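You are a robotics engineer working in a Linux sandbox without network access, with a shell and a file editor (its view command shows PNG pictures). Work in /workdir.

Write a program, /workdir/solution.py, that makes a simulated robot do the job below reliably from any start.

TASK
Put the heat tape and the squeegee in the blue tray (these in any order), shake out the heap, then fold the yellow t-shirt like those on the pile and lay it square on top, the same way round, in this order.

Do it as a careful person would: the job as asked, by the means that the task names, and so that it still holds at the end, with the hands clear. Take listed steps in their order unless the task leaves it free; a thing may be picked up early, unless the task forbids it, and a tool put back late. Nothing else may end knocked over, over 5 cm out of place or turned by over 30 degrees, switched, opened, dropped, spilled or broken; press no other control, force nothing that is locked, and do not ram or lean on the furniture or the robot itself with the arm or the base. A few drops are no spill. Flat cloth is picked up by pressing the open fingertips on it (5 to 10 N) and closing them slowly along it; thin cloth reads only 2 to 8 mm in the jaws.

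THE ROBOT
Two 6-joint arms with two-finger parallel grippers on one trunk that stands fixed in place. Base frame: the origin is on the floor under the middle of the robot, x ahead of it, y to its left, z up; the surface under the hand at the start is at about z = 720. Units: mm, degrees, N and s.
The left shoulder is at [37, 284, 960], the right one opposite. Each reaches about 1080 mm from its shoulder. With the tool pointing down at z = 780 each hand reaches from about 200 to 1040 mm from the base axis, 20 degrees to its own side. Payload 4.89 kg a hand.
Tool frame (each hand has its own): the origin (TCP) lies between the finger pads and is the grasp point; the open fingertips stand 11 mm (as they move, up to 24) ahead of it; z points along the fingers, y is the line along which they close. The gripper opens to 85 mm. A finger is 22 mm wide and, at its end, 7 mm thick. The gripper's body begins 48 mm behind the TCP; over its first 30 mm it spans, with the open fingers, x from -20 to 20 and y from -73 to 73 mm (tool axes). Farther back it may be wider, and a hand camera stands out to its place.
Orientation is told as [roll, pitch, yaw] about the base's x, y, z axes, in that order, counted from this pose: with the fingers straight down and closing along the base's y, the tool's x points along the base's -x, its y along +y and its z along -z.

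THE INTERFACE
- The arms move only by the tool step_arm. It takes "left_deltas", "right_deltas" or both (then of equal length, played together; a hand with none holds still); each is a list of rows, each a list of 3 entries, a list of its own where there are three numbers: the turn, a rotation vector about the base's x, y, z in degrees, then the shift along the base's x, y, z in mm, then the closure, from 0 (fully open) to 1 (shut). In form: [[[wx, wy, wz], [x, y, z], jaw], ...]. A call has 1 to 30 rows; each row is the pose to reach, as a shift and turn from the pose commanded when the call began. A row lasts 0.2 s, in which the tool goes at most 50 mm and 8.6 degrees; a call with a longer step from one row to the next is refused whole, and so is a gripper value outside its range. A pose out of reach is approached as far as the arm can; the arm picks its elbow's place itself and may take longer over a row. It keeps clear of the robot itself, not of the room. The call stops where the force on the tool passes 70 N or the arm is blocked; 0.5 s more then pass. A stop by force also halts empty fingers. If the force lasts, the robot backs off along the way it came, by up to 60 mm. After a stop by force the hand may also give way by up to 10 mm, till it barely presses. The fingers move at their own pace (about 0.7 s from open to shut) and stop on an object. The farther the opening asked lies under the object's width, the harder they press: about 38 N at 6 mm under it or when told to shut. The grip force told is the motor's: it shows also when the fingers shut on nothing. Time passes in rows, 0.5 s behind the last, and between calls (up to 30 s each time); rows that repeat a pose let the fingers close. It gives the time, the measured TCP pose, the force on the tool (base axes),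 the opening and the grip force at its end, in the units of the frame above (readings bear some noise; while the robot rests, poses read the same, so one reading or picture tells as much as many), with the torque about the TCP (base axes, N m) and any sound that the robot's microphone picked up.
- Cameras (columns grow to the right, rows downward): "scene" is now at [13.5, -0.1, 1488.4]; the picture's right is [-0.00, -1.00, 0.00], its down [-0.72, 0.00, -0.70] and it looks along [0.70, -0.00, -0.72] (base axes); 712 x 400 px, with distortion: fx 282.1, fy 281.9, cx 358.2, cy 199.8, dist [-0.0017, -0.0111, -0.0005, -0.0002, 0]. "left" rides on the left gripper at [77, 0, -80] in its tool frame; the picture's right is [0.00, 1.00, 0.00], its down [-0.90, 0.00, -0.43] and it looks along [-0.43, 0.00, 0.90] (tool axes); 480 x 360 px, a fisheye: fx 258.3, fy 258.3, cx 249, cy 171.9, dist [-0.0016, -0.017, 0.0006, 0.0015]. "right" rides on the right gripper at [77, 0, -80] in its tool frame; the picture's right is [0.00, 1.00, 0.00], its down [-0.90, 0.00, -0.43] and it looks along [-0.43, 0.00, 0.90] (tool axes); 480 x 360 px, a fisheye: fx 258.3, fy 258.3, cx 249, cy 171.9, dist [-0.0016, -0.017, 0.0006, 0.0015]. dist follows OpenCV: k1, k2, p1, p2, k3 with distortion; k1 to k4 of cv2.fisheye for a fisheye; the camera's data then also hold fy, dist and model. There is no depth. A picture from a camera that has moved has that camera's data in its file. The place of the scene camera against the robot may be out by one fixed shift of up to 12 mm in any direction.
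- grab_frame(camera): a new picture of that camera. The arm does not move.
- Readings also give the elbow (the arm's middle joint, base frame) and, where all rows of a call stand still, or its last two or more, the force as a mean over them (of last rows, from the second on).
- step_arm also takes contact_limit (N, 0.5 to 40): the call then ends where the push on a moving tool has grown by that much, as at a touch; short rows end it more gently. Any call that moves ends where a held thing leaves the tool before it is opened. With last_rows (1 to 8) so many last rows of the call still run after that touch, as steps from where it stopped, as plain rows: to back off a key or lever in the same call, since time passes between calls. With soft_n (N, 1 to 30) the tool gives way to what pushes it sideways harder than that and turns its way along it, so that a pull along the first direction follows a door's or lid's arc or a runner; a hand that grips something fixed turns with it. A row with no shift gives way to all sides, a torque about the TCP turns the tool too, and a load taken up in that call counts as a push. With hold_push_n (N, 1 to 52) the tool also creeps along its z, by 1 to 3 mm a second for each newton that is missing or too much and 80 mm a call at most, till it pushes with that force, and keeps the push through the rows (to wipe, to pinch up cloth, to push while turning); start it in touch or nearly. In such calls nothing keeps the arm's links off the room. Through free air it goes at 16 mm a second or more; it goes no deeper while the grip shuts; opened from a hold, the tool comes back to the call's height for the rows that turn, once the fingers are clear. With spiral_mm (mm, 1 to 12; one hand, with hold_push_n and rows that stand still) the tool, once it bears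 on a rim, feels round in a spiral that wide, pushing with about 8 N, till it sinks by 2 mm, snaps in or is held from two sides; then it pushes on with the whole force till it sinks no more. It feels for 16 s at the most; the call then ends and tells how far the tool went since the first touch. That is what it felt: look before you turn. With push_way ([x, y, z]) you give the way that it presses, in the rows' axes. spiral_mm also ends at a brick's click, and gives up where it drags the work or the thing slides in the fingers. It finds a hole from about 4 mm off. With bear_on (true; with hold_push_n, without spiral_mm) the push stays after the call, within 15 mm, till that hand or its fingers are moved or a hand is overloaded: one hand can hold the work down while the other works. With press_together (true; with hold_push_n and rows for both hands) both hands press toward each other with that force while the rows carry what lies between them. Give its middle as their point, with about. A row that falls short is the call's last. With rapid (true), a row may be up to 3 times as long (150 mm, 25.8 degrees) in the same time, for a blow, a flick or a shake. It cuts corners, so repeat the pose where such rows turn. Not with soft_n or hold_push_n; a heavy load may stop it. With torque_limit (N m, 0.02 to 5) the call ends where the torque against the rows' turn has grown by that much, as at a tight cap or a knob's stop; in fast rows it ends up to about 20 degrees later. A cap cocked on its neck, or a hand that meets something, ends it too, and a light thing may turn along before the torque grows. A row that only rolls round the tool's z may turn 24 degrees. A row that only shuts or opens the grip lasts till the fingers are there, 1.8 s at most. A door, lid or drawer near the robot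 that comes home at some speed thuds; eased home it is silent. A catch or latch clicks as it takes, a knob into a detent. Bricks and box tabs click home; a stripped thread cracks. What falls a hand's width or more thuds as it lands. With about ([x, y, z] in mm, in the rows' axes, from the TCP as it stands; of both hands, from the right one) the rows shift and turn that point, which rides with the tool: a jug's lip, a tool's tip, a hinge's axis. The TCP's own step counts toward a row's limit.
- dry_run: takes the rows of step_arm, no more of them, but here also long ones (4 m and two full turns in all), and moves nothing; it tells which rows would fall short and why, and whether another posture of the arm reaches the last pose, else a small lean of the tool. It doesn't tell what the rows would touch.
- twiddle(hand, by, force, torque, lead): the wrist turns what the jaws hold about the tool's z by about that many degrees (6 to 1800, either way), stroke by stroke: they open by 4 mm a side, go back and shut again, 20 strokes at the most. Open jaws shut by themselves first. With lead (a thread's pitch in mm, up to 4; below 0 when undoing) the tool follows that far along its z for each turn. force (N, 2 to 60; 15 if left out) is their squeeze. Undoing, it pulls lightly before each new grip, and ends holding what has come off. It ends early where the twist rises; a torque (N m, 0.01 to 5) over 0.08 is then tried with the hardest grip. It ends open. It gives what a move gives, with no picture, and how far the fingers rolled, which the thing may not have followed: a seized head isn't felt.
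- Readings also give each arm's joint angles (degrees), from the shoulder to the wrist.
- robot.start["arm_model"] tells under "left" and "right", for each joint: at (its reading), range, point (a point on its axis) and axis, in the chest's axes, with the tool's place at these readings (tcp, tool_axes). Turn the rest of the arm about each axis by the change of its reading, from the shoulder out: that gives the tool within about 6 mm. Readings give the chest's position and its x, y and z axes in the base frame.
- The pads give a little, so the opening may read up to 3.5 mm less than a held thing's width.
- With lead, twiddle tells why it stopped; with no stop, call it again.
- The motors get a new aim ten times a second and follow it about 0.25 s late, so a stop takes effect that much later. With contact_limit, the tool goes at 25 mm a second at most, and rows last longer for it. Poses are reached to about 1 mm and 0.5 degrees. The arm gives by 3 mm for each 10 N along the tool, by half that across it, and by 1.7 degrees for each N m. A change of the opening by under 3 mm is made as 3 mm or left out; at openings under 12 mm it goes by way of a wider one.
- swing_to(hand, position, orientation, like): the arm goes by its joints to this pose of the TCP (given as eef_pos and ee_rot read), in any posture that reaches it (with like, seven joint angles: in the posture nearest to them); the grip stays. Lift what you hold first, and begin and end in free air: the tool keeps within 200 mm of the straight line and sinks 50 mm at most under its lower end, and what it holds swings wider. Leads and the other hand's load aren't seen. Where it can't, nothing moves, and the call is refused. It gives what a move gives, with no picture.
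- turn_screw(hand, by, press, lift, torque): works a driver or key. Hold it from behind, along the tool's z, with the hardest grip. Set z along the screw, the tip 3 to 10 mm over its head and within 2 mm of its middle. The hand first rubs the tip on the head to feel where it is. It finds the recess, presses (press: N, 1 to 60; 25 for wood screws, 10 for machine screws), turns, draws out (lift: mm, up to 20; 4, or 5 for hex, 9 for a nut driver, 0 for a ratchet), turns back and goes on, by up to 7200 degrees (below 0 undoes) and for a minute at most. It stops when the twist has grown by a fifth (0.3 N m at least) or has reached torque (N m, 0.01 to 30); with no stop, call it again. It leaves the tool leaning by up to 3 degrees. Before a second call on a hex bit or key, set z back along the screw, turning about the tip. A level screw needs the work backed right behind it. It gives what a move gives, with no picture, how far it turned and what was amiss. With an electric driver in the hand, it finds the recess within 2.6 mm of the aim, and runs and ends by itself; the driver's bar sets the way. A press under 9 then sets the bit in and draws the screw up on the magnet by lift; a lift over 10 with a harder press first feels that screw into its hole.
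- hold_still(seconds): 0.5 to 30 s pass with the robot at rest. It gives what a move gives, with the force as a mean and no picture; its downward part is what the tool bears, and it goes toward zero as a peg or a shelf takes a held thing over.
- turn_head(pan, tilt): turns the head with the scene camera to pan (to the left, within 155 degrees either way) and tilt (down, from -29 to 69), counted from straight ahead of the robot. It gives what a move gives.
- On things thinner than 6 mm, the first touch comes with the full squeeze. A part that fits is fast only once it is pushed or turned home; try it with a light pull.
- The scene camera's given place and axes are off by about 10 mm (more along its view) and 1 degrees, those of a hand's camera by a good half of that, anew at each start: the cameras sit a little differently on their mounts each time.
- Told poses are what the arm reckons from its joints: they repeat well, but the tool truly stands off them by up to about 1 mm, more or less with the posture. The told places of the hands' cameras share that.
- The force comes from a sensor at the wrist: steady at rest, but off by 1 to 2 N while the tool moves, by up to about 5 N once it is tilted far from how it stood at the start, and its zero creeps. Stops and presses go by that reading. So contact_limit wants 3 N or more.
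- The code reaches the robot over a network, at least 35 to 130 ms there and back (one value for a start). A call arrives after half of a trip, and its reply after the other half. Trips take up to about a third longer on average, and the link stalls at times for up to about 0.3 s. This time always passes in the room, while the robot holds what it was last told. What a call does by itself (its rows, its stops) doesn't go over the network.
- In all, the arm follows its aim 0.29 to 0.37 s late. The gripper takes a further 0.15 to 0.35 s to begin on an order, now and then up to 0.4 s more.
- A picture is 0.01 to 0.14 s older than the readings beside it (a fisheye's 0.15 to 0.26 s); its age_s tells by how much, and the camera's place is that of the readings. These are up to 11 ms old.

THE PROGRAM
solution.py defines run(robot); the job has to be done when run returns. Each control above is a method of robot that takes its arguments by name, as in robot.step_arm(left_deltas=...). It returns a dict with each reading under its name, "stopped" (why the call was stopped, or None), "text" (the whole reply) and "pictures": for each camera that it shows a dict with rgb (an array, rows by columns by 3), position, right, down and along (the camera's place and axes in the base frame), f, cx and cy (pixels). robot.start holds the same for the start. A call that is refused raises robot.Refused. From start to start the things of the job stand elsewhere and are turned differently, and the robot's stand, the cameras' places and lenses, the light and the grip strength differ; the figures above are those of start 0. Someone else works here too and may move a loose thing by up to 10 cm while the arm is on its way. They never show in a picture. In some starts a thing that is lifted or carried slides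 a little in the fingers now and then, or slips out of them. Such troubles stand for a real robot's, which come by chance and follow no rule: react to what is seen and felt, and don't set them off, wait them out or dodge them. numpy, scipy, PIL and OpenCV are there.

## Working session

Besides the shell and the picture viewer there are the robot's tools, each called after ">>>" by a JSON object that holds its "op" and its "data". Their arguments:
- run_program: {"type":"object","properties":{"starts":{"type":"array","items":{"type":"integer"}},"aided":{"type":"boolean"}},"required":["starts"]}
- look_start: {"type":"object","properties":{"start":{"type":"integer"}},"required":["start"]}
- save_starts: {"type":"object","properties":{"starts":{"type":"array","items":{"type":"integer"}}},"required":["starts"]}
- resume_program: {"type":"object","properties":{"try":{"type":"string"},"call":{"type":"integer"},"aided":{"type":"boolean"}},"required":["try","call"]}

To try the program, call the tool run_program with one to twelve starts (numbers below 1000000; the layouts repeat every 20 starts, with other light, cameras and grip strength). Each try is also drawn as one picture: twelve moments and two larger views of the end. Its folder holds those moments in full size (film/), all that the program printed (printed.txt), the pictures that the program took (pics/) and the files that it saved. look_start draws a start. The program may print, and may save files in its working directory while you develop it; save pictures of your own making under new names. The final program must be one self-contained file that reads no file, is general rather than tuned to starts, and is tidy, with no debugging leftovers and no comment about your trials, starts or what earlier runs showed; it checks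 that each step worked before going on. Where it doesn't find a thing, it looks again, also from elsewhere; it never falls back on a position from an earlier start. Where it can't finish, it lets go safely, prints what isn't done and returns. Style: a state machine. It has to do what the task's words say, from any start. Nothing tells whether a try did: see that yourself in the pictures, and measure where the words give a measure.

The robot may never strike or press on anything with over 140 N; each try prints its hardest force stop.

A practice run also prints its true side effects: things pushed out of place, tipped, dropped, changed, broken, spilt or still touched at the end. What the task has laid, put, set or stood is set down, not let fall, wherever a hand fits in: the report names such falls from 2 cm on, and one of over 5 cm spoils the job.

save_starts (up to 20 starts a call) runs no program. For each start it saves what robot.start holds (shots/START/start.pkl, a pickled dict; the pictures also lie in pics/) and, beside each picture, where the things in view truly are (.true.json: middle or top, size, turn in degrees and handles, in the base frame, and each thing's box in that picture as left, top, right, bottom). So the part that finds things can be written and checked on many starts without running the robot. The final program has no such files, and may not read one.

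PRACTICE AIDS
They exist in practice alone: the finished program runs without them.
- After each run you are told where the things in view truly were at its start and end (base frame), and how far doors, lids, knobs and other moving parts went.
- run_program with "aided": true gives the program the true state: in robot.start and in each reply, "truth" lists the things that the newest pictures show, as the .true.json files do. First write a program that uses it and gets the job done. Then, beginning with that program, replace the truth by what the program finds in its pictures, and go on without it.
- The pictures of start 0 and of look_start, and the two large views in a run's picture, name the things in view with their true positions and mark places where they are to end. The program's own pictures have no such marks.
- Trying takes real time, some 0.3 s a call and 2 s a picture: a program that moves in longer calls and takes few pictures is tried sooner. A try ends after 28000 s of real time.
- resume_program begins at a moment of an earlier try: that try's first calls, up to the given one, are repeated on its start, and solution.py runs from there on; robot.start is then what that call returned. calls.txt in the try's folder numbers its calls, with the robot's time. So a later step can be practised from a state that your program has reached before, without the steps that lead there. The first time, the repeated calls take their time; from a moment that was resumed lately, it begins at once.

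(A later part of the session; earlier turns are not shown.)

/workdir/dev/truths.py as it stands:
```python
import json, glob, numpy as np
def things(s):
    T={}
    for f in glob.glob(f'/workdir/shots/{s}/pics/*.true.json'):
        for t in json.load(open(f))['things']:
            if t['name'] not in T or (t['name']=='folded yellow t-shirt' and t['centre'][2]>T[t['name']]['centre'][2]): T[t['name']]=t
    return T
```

View /workdir/tmp/a.png

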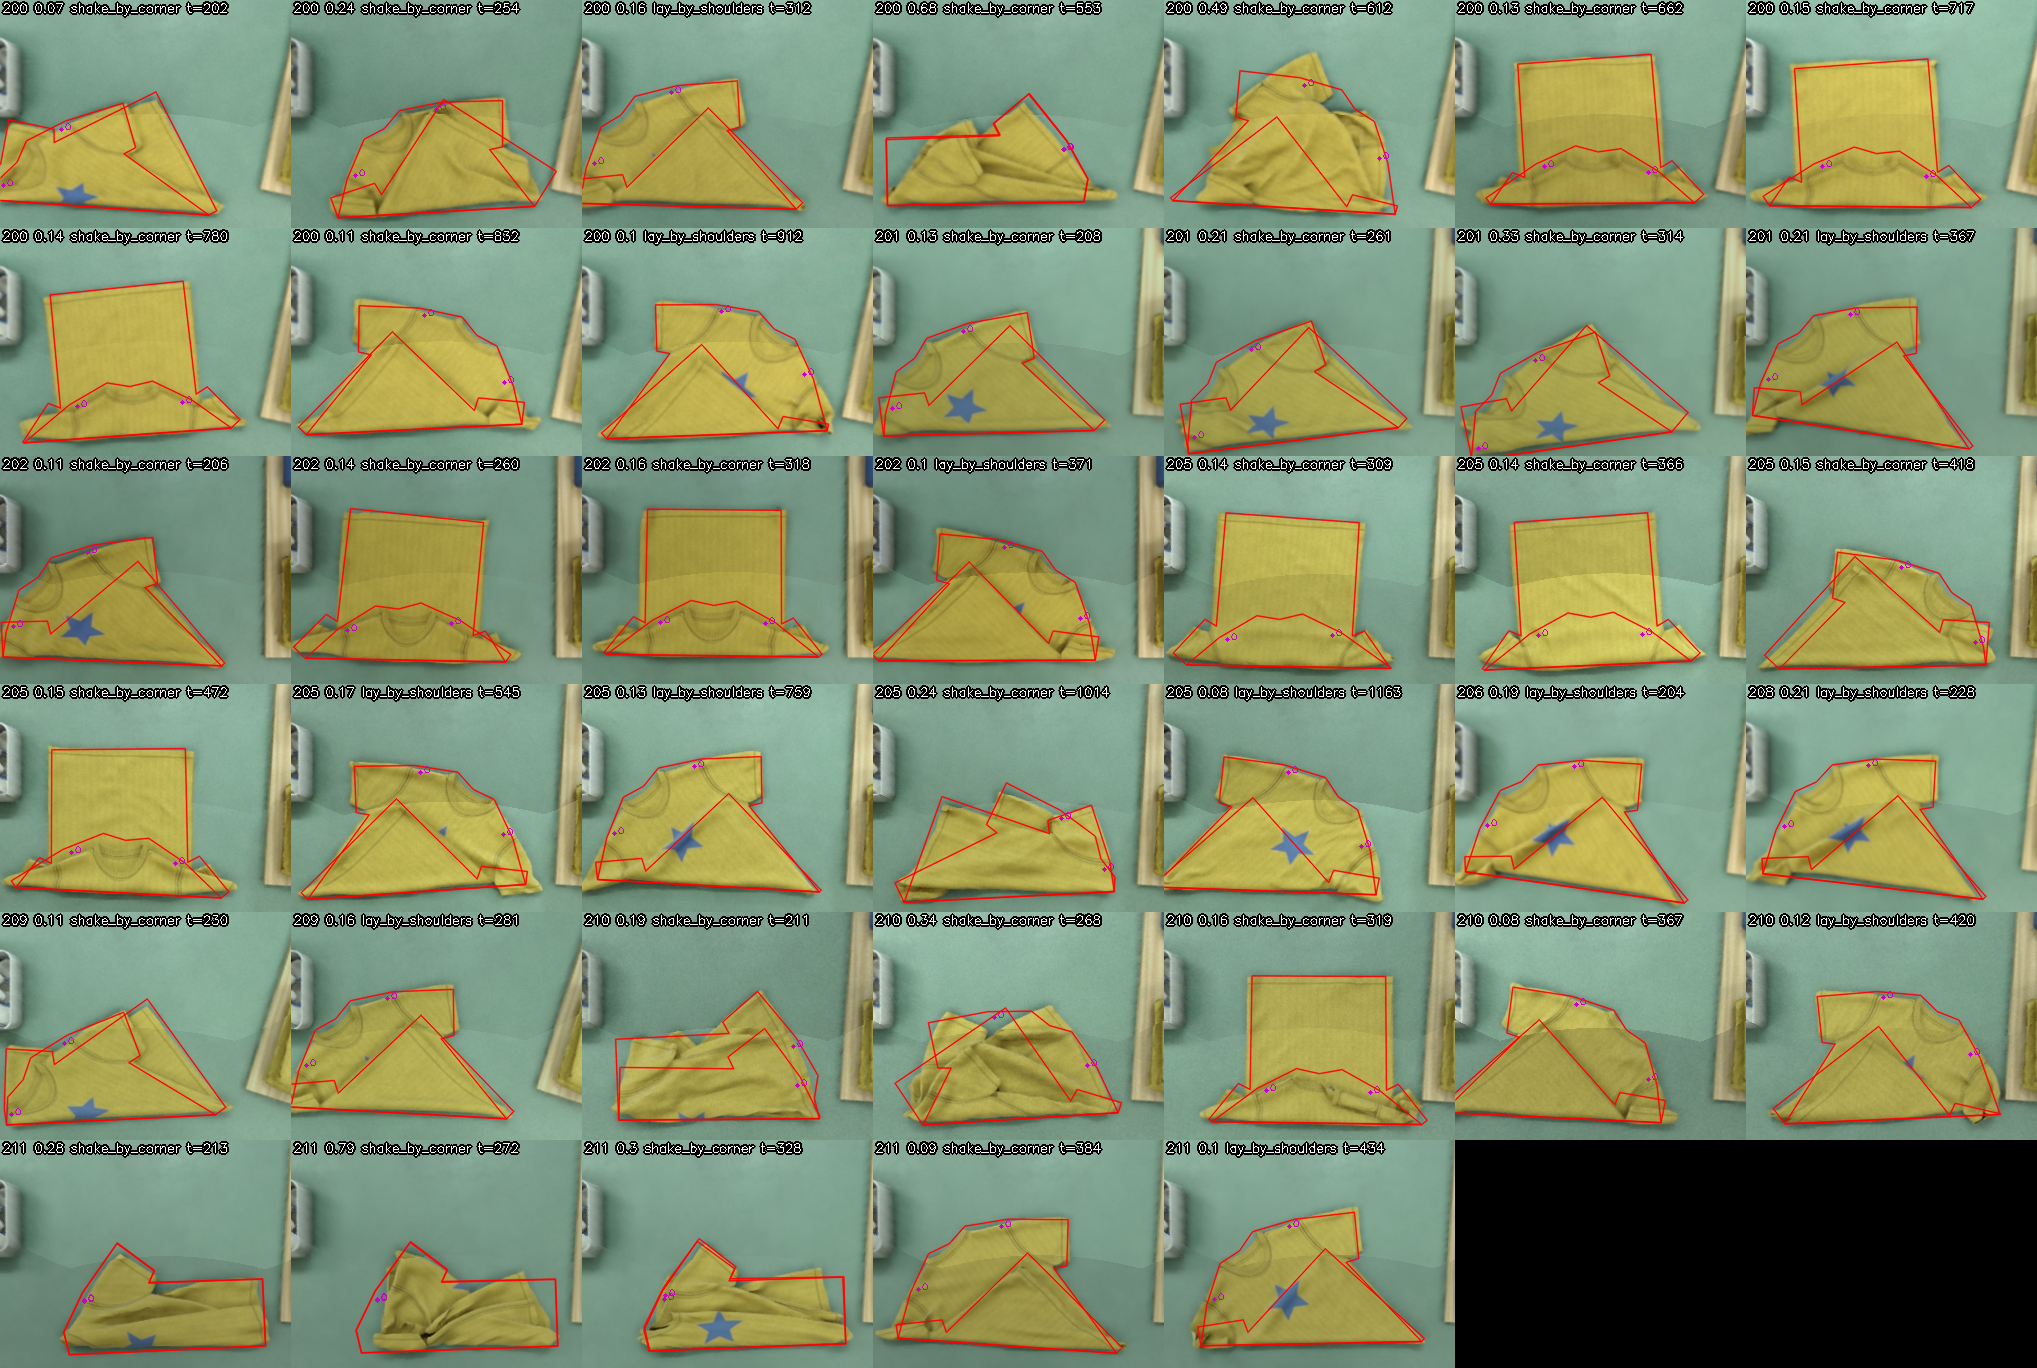

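```bash
cd /workdir; awk '/== shake_by_corner t=703/{f=1} f{print; n++} n>26{exit}' runs/018_start207/log.txt | cut -c1-230; echo; grep -n "SETBACK" runs/018_start205/log.txt | cut -c1-200; cat dev/mock.py
```

```text
== shake_by_corner t=703
   grips ((left [520.6, -172.3] 207.9 -62.1))
   nods shake_by_corner {'left': 24, 'right': 0}
   !! tight: gap -8 reach 167 shake_by_corner (([502.0, -33.0, 869.0] -68.0 [9.0, -17.0]) ([535.0, 14.0, 1095.0] 0.0 [0.0, 0.0]))
#381 t=708.4 dt=5.0 rows=18 real=5 l[516, -164, 766] F[0.2, -0.9, -0.5] w45.1 
#382 t=709.9 dt=1.5 rows=4 real=7 l[517, -165, 747] F[-0.5, -1.0, 6.7] w45.5 
#383 t=718.4 dt=8.5 rows=8 real=62 l[517, -164, 750] F[0.1, -2.6, 7.5] w7.3 
== lay_by_ends t=718
   !! tight: gap -22 reach 84 lay_by_ends (([514.0, -159.0, 858.0] -66.0 [10.0, -20.0]) ([525.0, -114.0, 1069.0] 25.0 [0.0, 0.0]))
#384 t=719.7 dt=1.3 rows=14 real=9 l[514, -159, 838] F[0.1, -1.2, -1.2] w5.9 r[528, -80, 1076] F[-0.4, -0.1, -0.8] w85.1 
   SETBACK the arms were stopped: a pose is out of reach
== recover t=720
   !! tight: gap -22 reach 231 recover (([518.0, -131.0, 834.0] -68.0 [9.0, -19.0]) ([528.0, -80.0, 1076.0] 18.0 [-0.0, -0.0]))
#385 t=720.6 dt=0.9 rows=11 real=5 l[515, -159, 838] F[0.0, -1.0, -1.1] w5.9 
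   SETBACK the arms were stopped: a pose is out of reach
   !! tight: gap -22 reach 231 recover (([515.0, -159.0, 838.0] -65.0 [10.0, -21.0]) ([528.0, -80.0, 1076.0] 18.0 [-0.0, -0.0]))
#386 t=722.3 dt=1.7 rows=3 real=8 l[515, -159, 838] F[0.2, -0.8, -0.7] w31.2 
   !! tight: gap -22 reach 231 recover (([515.0, -159.0, 838.0] -65.0 [10.0, -21.0]) ([528.0, -80.0, 1076.0] 18.0 [-0.0, -0.0]))
#387 t=723.6 dt=1.3 rows=3 real=1 r[528, -80, 1076] F[0.2, -0.9, -0.5] w85.1 
   !! tight: gap -28 reach 231 recover (([515.0, -159.0, 880.0] -65.0 [10.0, -21.0]) ([528.0, -80.0, 1076.0] 18.0 [-0.0, -0.0]))
#388 t=724.6 dt=1.0 rows=1 real=1 l[514, -159, 842] F[0.0, -1.0, -1.0] w31.2 
   SETBACK the arms were stopped: a pose is out of reach
   !! tight: gap -21 reach 231 recover (([514.0, -159.0, 842.0] -65.0 [10.0, -21.0]) ([528.0, -80.0, 1076.0] 18.0 [-0.0, -0.0]))
#389 t=725.5 dt=0.9 rows=1 real=1 r[528, -80, 1076] F[-0.1, -0.7, -0.5] w85.1 
   !! tight: gap -27 reach 231 recover (([514.0, -159.0, 880.0] -65.0 [10.0, -21.0]) ([528.0, -80.0, 1076.0] 18.0 [-0.0, -0.0]))
#390 t=726.4 dt=0.9 rows=1 real=1 l[514, -159, 842] F[-0.1, -1.1, -0.8] w31.2 
   SETBACK the arms were stopped: a pose is out of reach

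53:   SETBACK something is in the way of the fingers at the heat tape
89:   SETBACK something is in the way of the fingers at the heat tape
126:   SETBACK the heat tape is not between the fingers
438:   SETBACK the folded shirt measures 216 by 206 mm
669:   SETBACK the arms were stopped: a pose is out of reach
673:   SETBACK the arms were stopped: a pose is out of reach
680:   SETBACK the arms were stopped: a pose is out of reach
685:   SETBACK the arms were stopped: a pose is out of reach
689:   SETBACK the arms were stopped: a pose is out of reach
691:   SETBACK the arms were stopped: a pose is out of reach
693:   SETBACK the arms were stopped: a pose is out of reach
695:   SETBACK the arms were stopped: a pose is out of reach
698:   SETBACK the arms were stopped: a pose is out of reach
714:   SETBACK the arms were stopped: a pose is out of reach
717:   SETBACK the arms were stopped: a pose is out of reach
720:   SETBACK the arms were stopped: a pose is out of reach
723:   SETBACK the arms were stopped: a pose is out of reach
726:   SETBACK the arms were stopped: a pose is out of reach
"""Kinematic stand-in for the robot with a crude renderer: catches coding errors, over-long rows and unreachable poses."""
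import sys, os, pickle, json, runpy, numpy as np, cv2
sys.path.insert(0, "/workdir/dev")
from truths import things
from cam import project
from scipy.spatial.transform import Rotation as Rot
R0 = np.diag([-1.0, 1.0, -1.0]); CAM = np.array([[0, 1, 0], [-.902, 0, -.432], [-.432, 0, .902]])
YEL, BLUE = (200, 185, 85), (95, 125, 175)
def way(a): return np.array([np.cos(np.radians(a)), np.sin(np.radians(a))])
def rect(c, a, l, w): return np.array([np.array(c[:2]) + i*l/2*way(a) + j*w/2*way(a+90) for i, j in ((1, 1), (1, -1), (-1, -1), (-1, 1))])
def star(c, a): return np.array([c + (47 if i % 2 == 0 else 20)*way(a+36*i) for i in range(10)])
def circ(c, r): return np.array([np.array(c[:2]) + r*way(a) for a in range(0, 360, 15)])
class Refused(Exception): pass
class Mock:
    Refused = Refused
    def __init__(s, sid, G, script):
        s.start = pickle.load(open(f"/workdir/shots/{sid}/start.pkl", "rb")); s.G = G; s.script = script
        s.T = things(sid); s.start["truth"] = list(s.T.values())
        s.p = {h: np.array(s.start[h+"_eef_pos"]) for h in ("left", "right")}
        s.r = {h: Rot.identity() for h in s.p}; s.w = {h: 85.0 for h in s.p}; s.t = 0.0; s.n = 0
        s.cloth = [(circ(s.T["yellow t-shirt"]["centre"], 105), 724, YEL)]; s.name = ""; s.front = True; s.held = None; s.top = []
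    def show(s, lie, up):
        s.cloth = [(p, 724, YEL) for p in lie.parts()] + [(star(lie.place((151, 0)), 0), 724, BLUE)]*up
    def stage(s, name, job):
        Lie = s.G["Lie"]; last, s.name = s.name, name; s.job = job
        if name == "inspect" and last in ("lay_by_ends", "lay_by_shoulders"):
            k = s.script.pop(0) if s.script else "flat"; m = job.middle
            if k == "SH": s.show(Lie(530, m+20, 129, 51, 94), 1); s.front = True
            if k == "SHw": s.show(Lie(530, m+20, 129, 51, 94), 0); s.front = False
            if k == "SH2": s.show(Lie(530, m+20, -129, -51, 94), 1); s.front = True
            if k == "CH": s.show(Lie(500, m+20, 72, 108, 63), 0)
            if k == "mess": s.cloth = [(np.array([[450, -160], [450, 280], [600, 250], [540, 100], [640, 20], [600, -60]]), 724, YEL)]
            if k == "Y": s.show(Lie(640, job.middle, 90, 0, 400), 0); s.front = True
            if k == "flat": s.show(Lie(job.near+245, m+5, 2, 0, 400), 0)
        if name == "fold_side":
            lie = job.lie
            if len(job.sides_to_fold) == 2: s.after = [(p, 724, YEL) for p in lie._replace(crease=90*job.sides_to_fold[0], depth=90).parts()]
            else: s.after = [(rect(lie.place((221, 0)), lie.facing, 442, 184), 724, YEL)]
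        elif name == "fold_half": s.after = [(rect(job.lie.place((110, 0)), job.lie.facing, 220, 184), 724, YEL)]
        elif name == "stack": s.after = [(rect(job.pile.centre, job.pile.facing, 224, 184), 790, YEL), (star(job.star[:2], 0), 790, BLUE)]
        else: s.after = None
    def polys(s):
        T = s.T; P = T["folded yellow t-shirt"]; a = P["yaw"]+90; c = np.array(P["centre"][:2]); tr = T["tee tray"]["top"]
        out = [(rect((790, 0), 0, 820, 1300), 720, (125, 160, 140)), (rect(c+97*way(a), a, 460, 230), 729, (215, 200, 158)), (rect(T["white bin"]["centre"], 0, 160, 190), 722, (220, 220, 225)),
               (rect(tr, a, 85, 170), 759, (50, 80, 140)), (circ(T["heat tape"]["centre"], 27), 749, (235, 140, 50)), (circ(T["heat tape"]["centre"], 12), 749, (80, 40, 15)), (rect(T["squeegee"]["centre"], a, 36, 70), 745, (215, 185, 130)), (rect(np.array(T["squeegee"]["centre"][:2])-11*way(a), a, 14, 70), 745, (60, 140, 80)),
               (rect(c, a, 229, 189), 771, YEL), (star(c-45*way(a), a), 771, BLUE)]
        cloth = s.cloth; hold = [h for h in s.p if s.w[h] < 1]
        if len(hold) == 1 and s.name in ("shake_and_pass", "lay_by_ends"):
            p = s.p[hold[0]]; d = -1 if hold[0] == "left" else 1
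            cloth = [(np.array([[p[0], p[1]], [p[0]+60, p[1]+d*270], [p[0]+10, p[1]+d*350], [p[0]-60, p[1]+d*260]]), 724, YEL)]
        return out + cloth
    def render(s, cam):
        pic = dict(s.start["pictures"][cam]); im = np.zeros_like(pic["rgb"]); im[:] = (120, 95, 55)
        if cam != "scene":
            A = s.r[cam].as_matrix() @ R0; pic["position"] = (s.p[cam] + A @ [77, 0, -80]).tolist()
            pic["right"], pic["down"], pic["along"] = (CAM @ A.T).tolist()
            xs, ys = np.meshgrid(np.arange(480.), np.arange(360.)); u, v = (xs-pic["cx"])/pic["f"], (ys-pic["cy"])/pic["fy"]; r = np.maximum(np.hypot(u, v), 1e-9); t = r.copy(); k = pic["dist"]
            for _ in range(5): t = r/(1+k[0]*t**2+k[1]*t**4+k[2]*t**6+k[3]*t**8)
            ray = np.dstack([np.sin(t)*u/r, np.sin(t)*v/r, np.cos(t)]) @ (CAM @ A.T); c = np.array(pic["position"])
            for poly, z, col in s.polys():
                m = np.zeros((1600, 1600), np.uint8); cv2.fillPoly(m, [np.int32((poly+[0, 800])*16)], 1, shift=4)
                q = (c + ray*((z-c[2])/np.minimum(ray[..., 2:], -1e-3))).astype(np.float32)
                im[cv2.remap(m, q[..., 0], q[..., 1]+800, cv2.INTER_NEAREST) > 0] = col
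        elif s.front: im[:] = BLUE
        pic["rgb"] = np.clip(im / s.job.eyes.gain[cam], 0, 255).astype(np.uint8); return pic
    def reply(s):
        d = {k: v for k, v in s.start.items() if k not in ("pictures", "arm_model")}
        d["pictures"] = {}; d["time_s"] = s.t; s.n += 1; d["stopped"] = None; d["text"] = ""
        for h in s.p:
            d[h+"_eef_pos"] = s.p[h].round(1).tolist(); d[h+"_ee_rot"] = s.r[h].as_euler("xyz", degrees=True).tolist(); d[h+"_gripper_width"] = round(max(s.w[h], s.T[s.held]["size"][1] if s.held and h == "right" else 4.0), 1)
            d[h+"_force"] = [0, 0, 7.0*(s.p[h][2] < 756)]
        return d
    def step_arm(s, left_deltas=None, right_deltas=None, rapid=False, **kw):
        k = 3 if rapid else 1
        assert not (left_deltas and right_deltas) or len(left_deltas) == len(right_deltas)
        for h, rows in (("left", left_deltas), ("right", right_deltas)):
            if not rows: continue
            assert 1 <= len(rows) <= 30
            lp, lr = np.zeros(3), Rot.identity()
            for rv, dp, j in rows:
                r = Rot.from_rotvec(rv, degrees=True); step = (r*lr.inv()).as_rotvec(degrees=True)
                assert 0 <= j <= 1 and np.linalg.norm(np.array(dp)-lp) <= 50.01*k and np.linalg.norm(step) <= 8.61*k, (h, rv, dp, lp)
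                assert np.linalg.norm(rv) < 178, "turn near half a circle"
                lp, lr = np.array(dp), r
            if s.w[h] < 1 and j < 1 and s.after is not None: s.cloth = s.after
            s.p[h] = s.p[h] + lp; s.r[h] = lr*s.r[h]; s.w[h] = 85*(1-j); n = len(rows)
        s.t += 0.2*n + 0.6; stop = None
        if s.name == "stow":
            if "contact_limit" in kw and s.p["right"][2] < 748: s.p["right"][2] = 748 + 8*bool(s.held); stop = "touch"
            if s.held: s.T[s.held]["centre"] = [*s.p["right"][:2], 740]
            s.held = next((k for k in ("heat tape", "squeegee") if np.linalg.norm(s.p["right"][:2]-s.T[k]["centre"][:2]) < 15 and s.w["right"] < s.T[k]["size"][1]), None)
        return {**s.reply(), "stopped": stop}
    def dry_run(s, **kw): return {"text": ""}
    def grab_frame(s, camera): s.n += 1; return {"pictures": {camera: s.render(camera)}}
    def turn_head(s, pan, tilt): return s.reply()
    def hold_still(s, seconds): s.t += seconds; return s.reply()
if __name__ == "__main__":
    os.makedirs("/workdir/tmp/mock", exist_ok=True); os.chdir("/workdir/tmp/mock")
    for arg in sys.argv[1:]:
        sid, *script = arg.split(","); G = runpy.run_path("/workdir/solution.py")
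        m = Mock(int(sid), G, script or ["SH"]); G["run"](m); print("start", sid, "ok", round(m.t), "s", m.n, "calls")
        os.system("grep -v '^#' log.txt | grep -v grips | cut -c1-170 | grep -E '%s'" % os.environ.get("G", "."))
```

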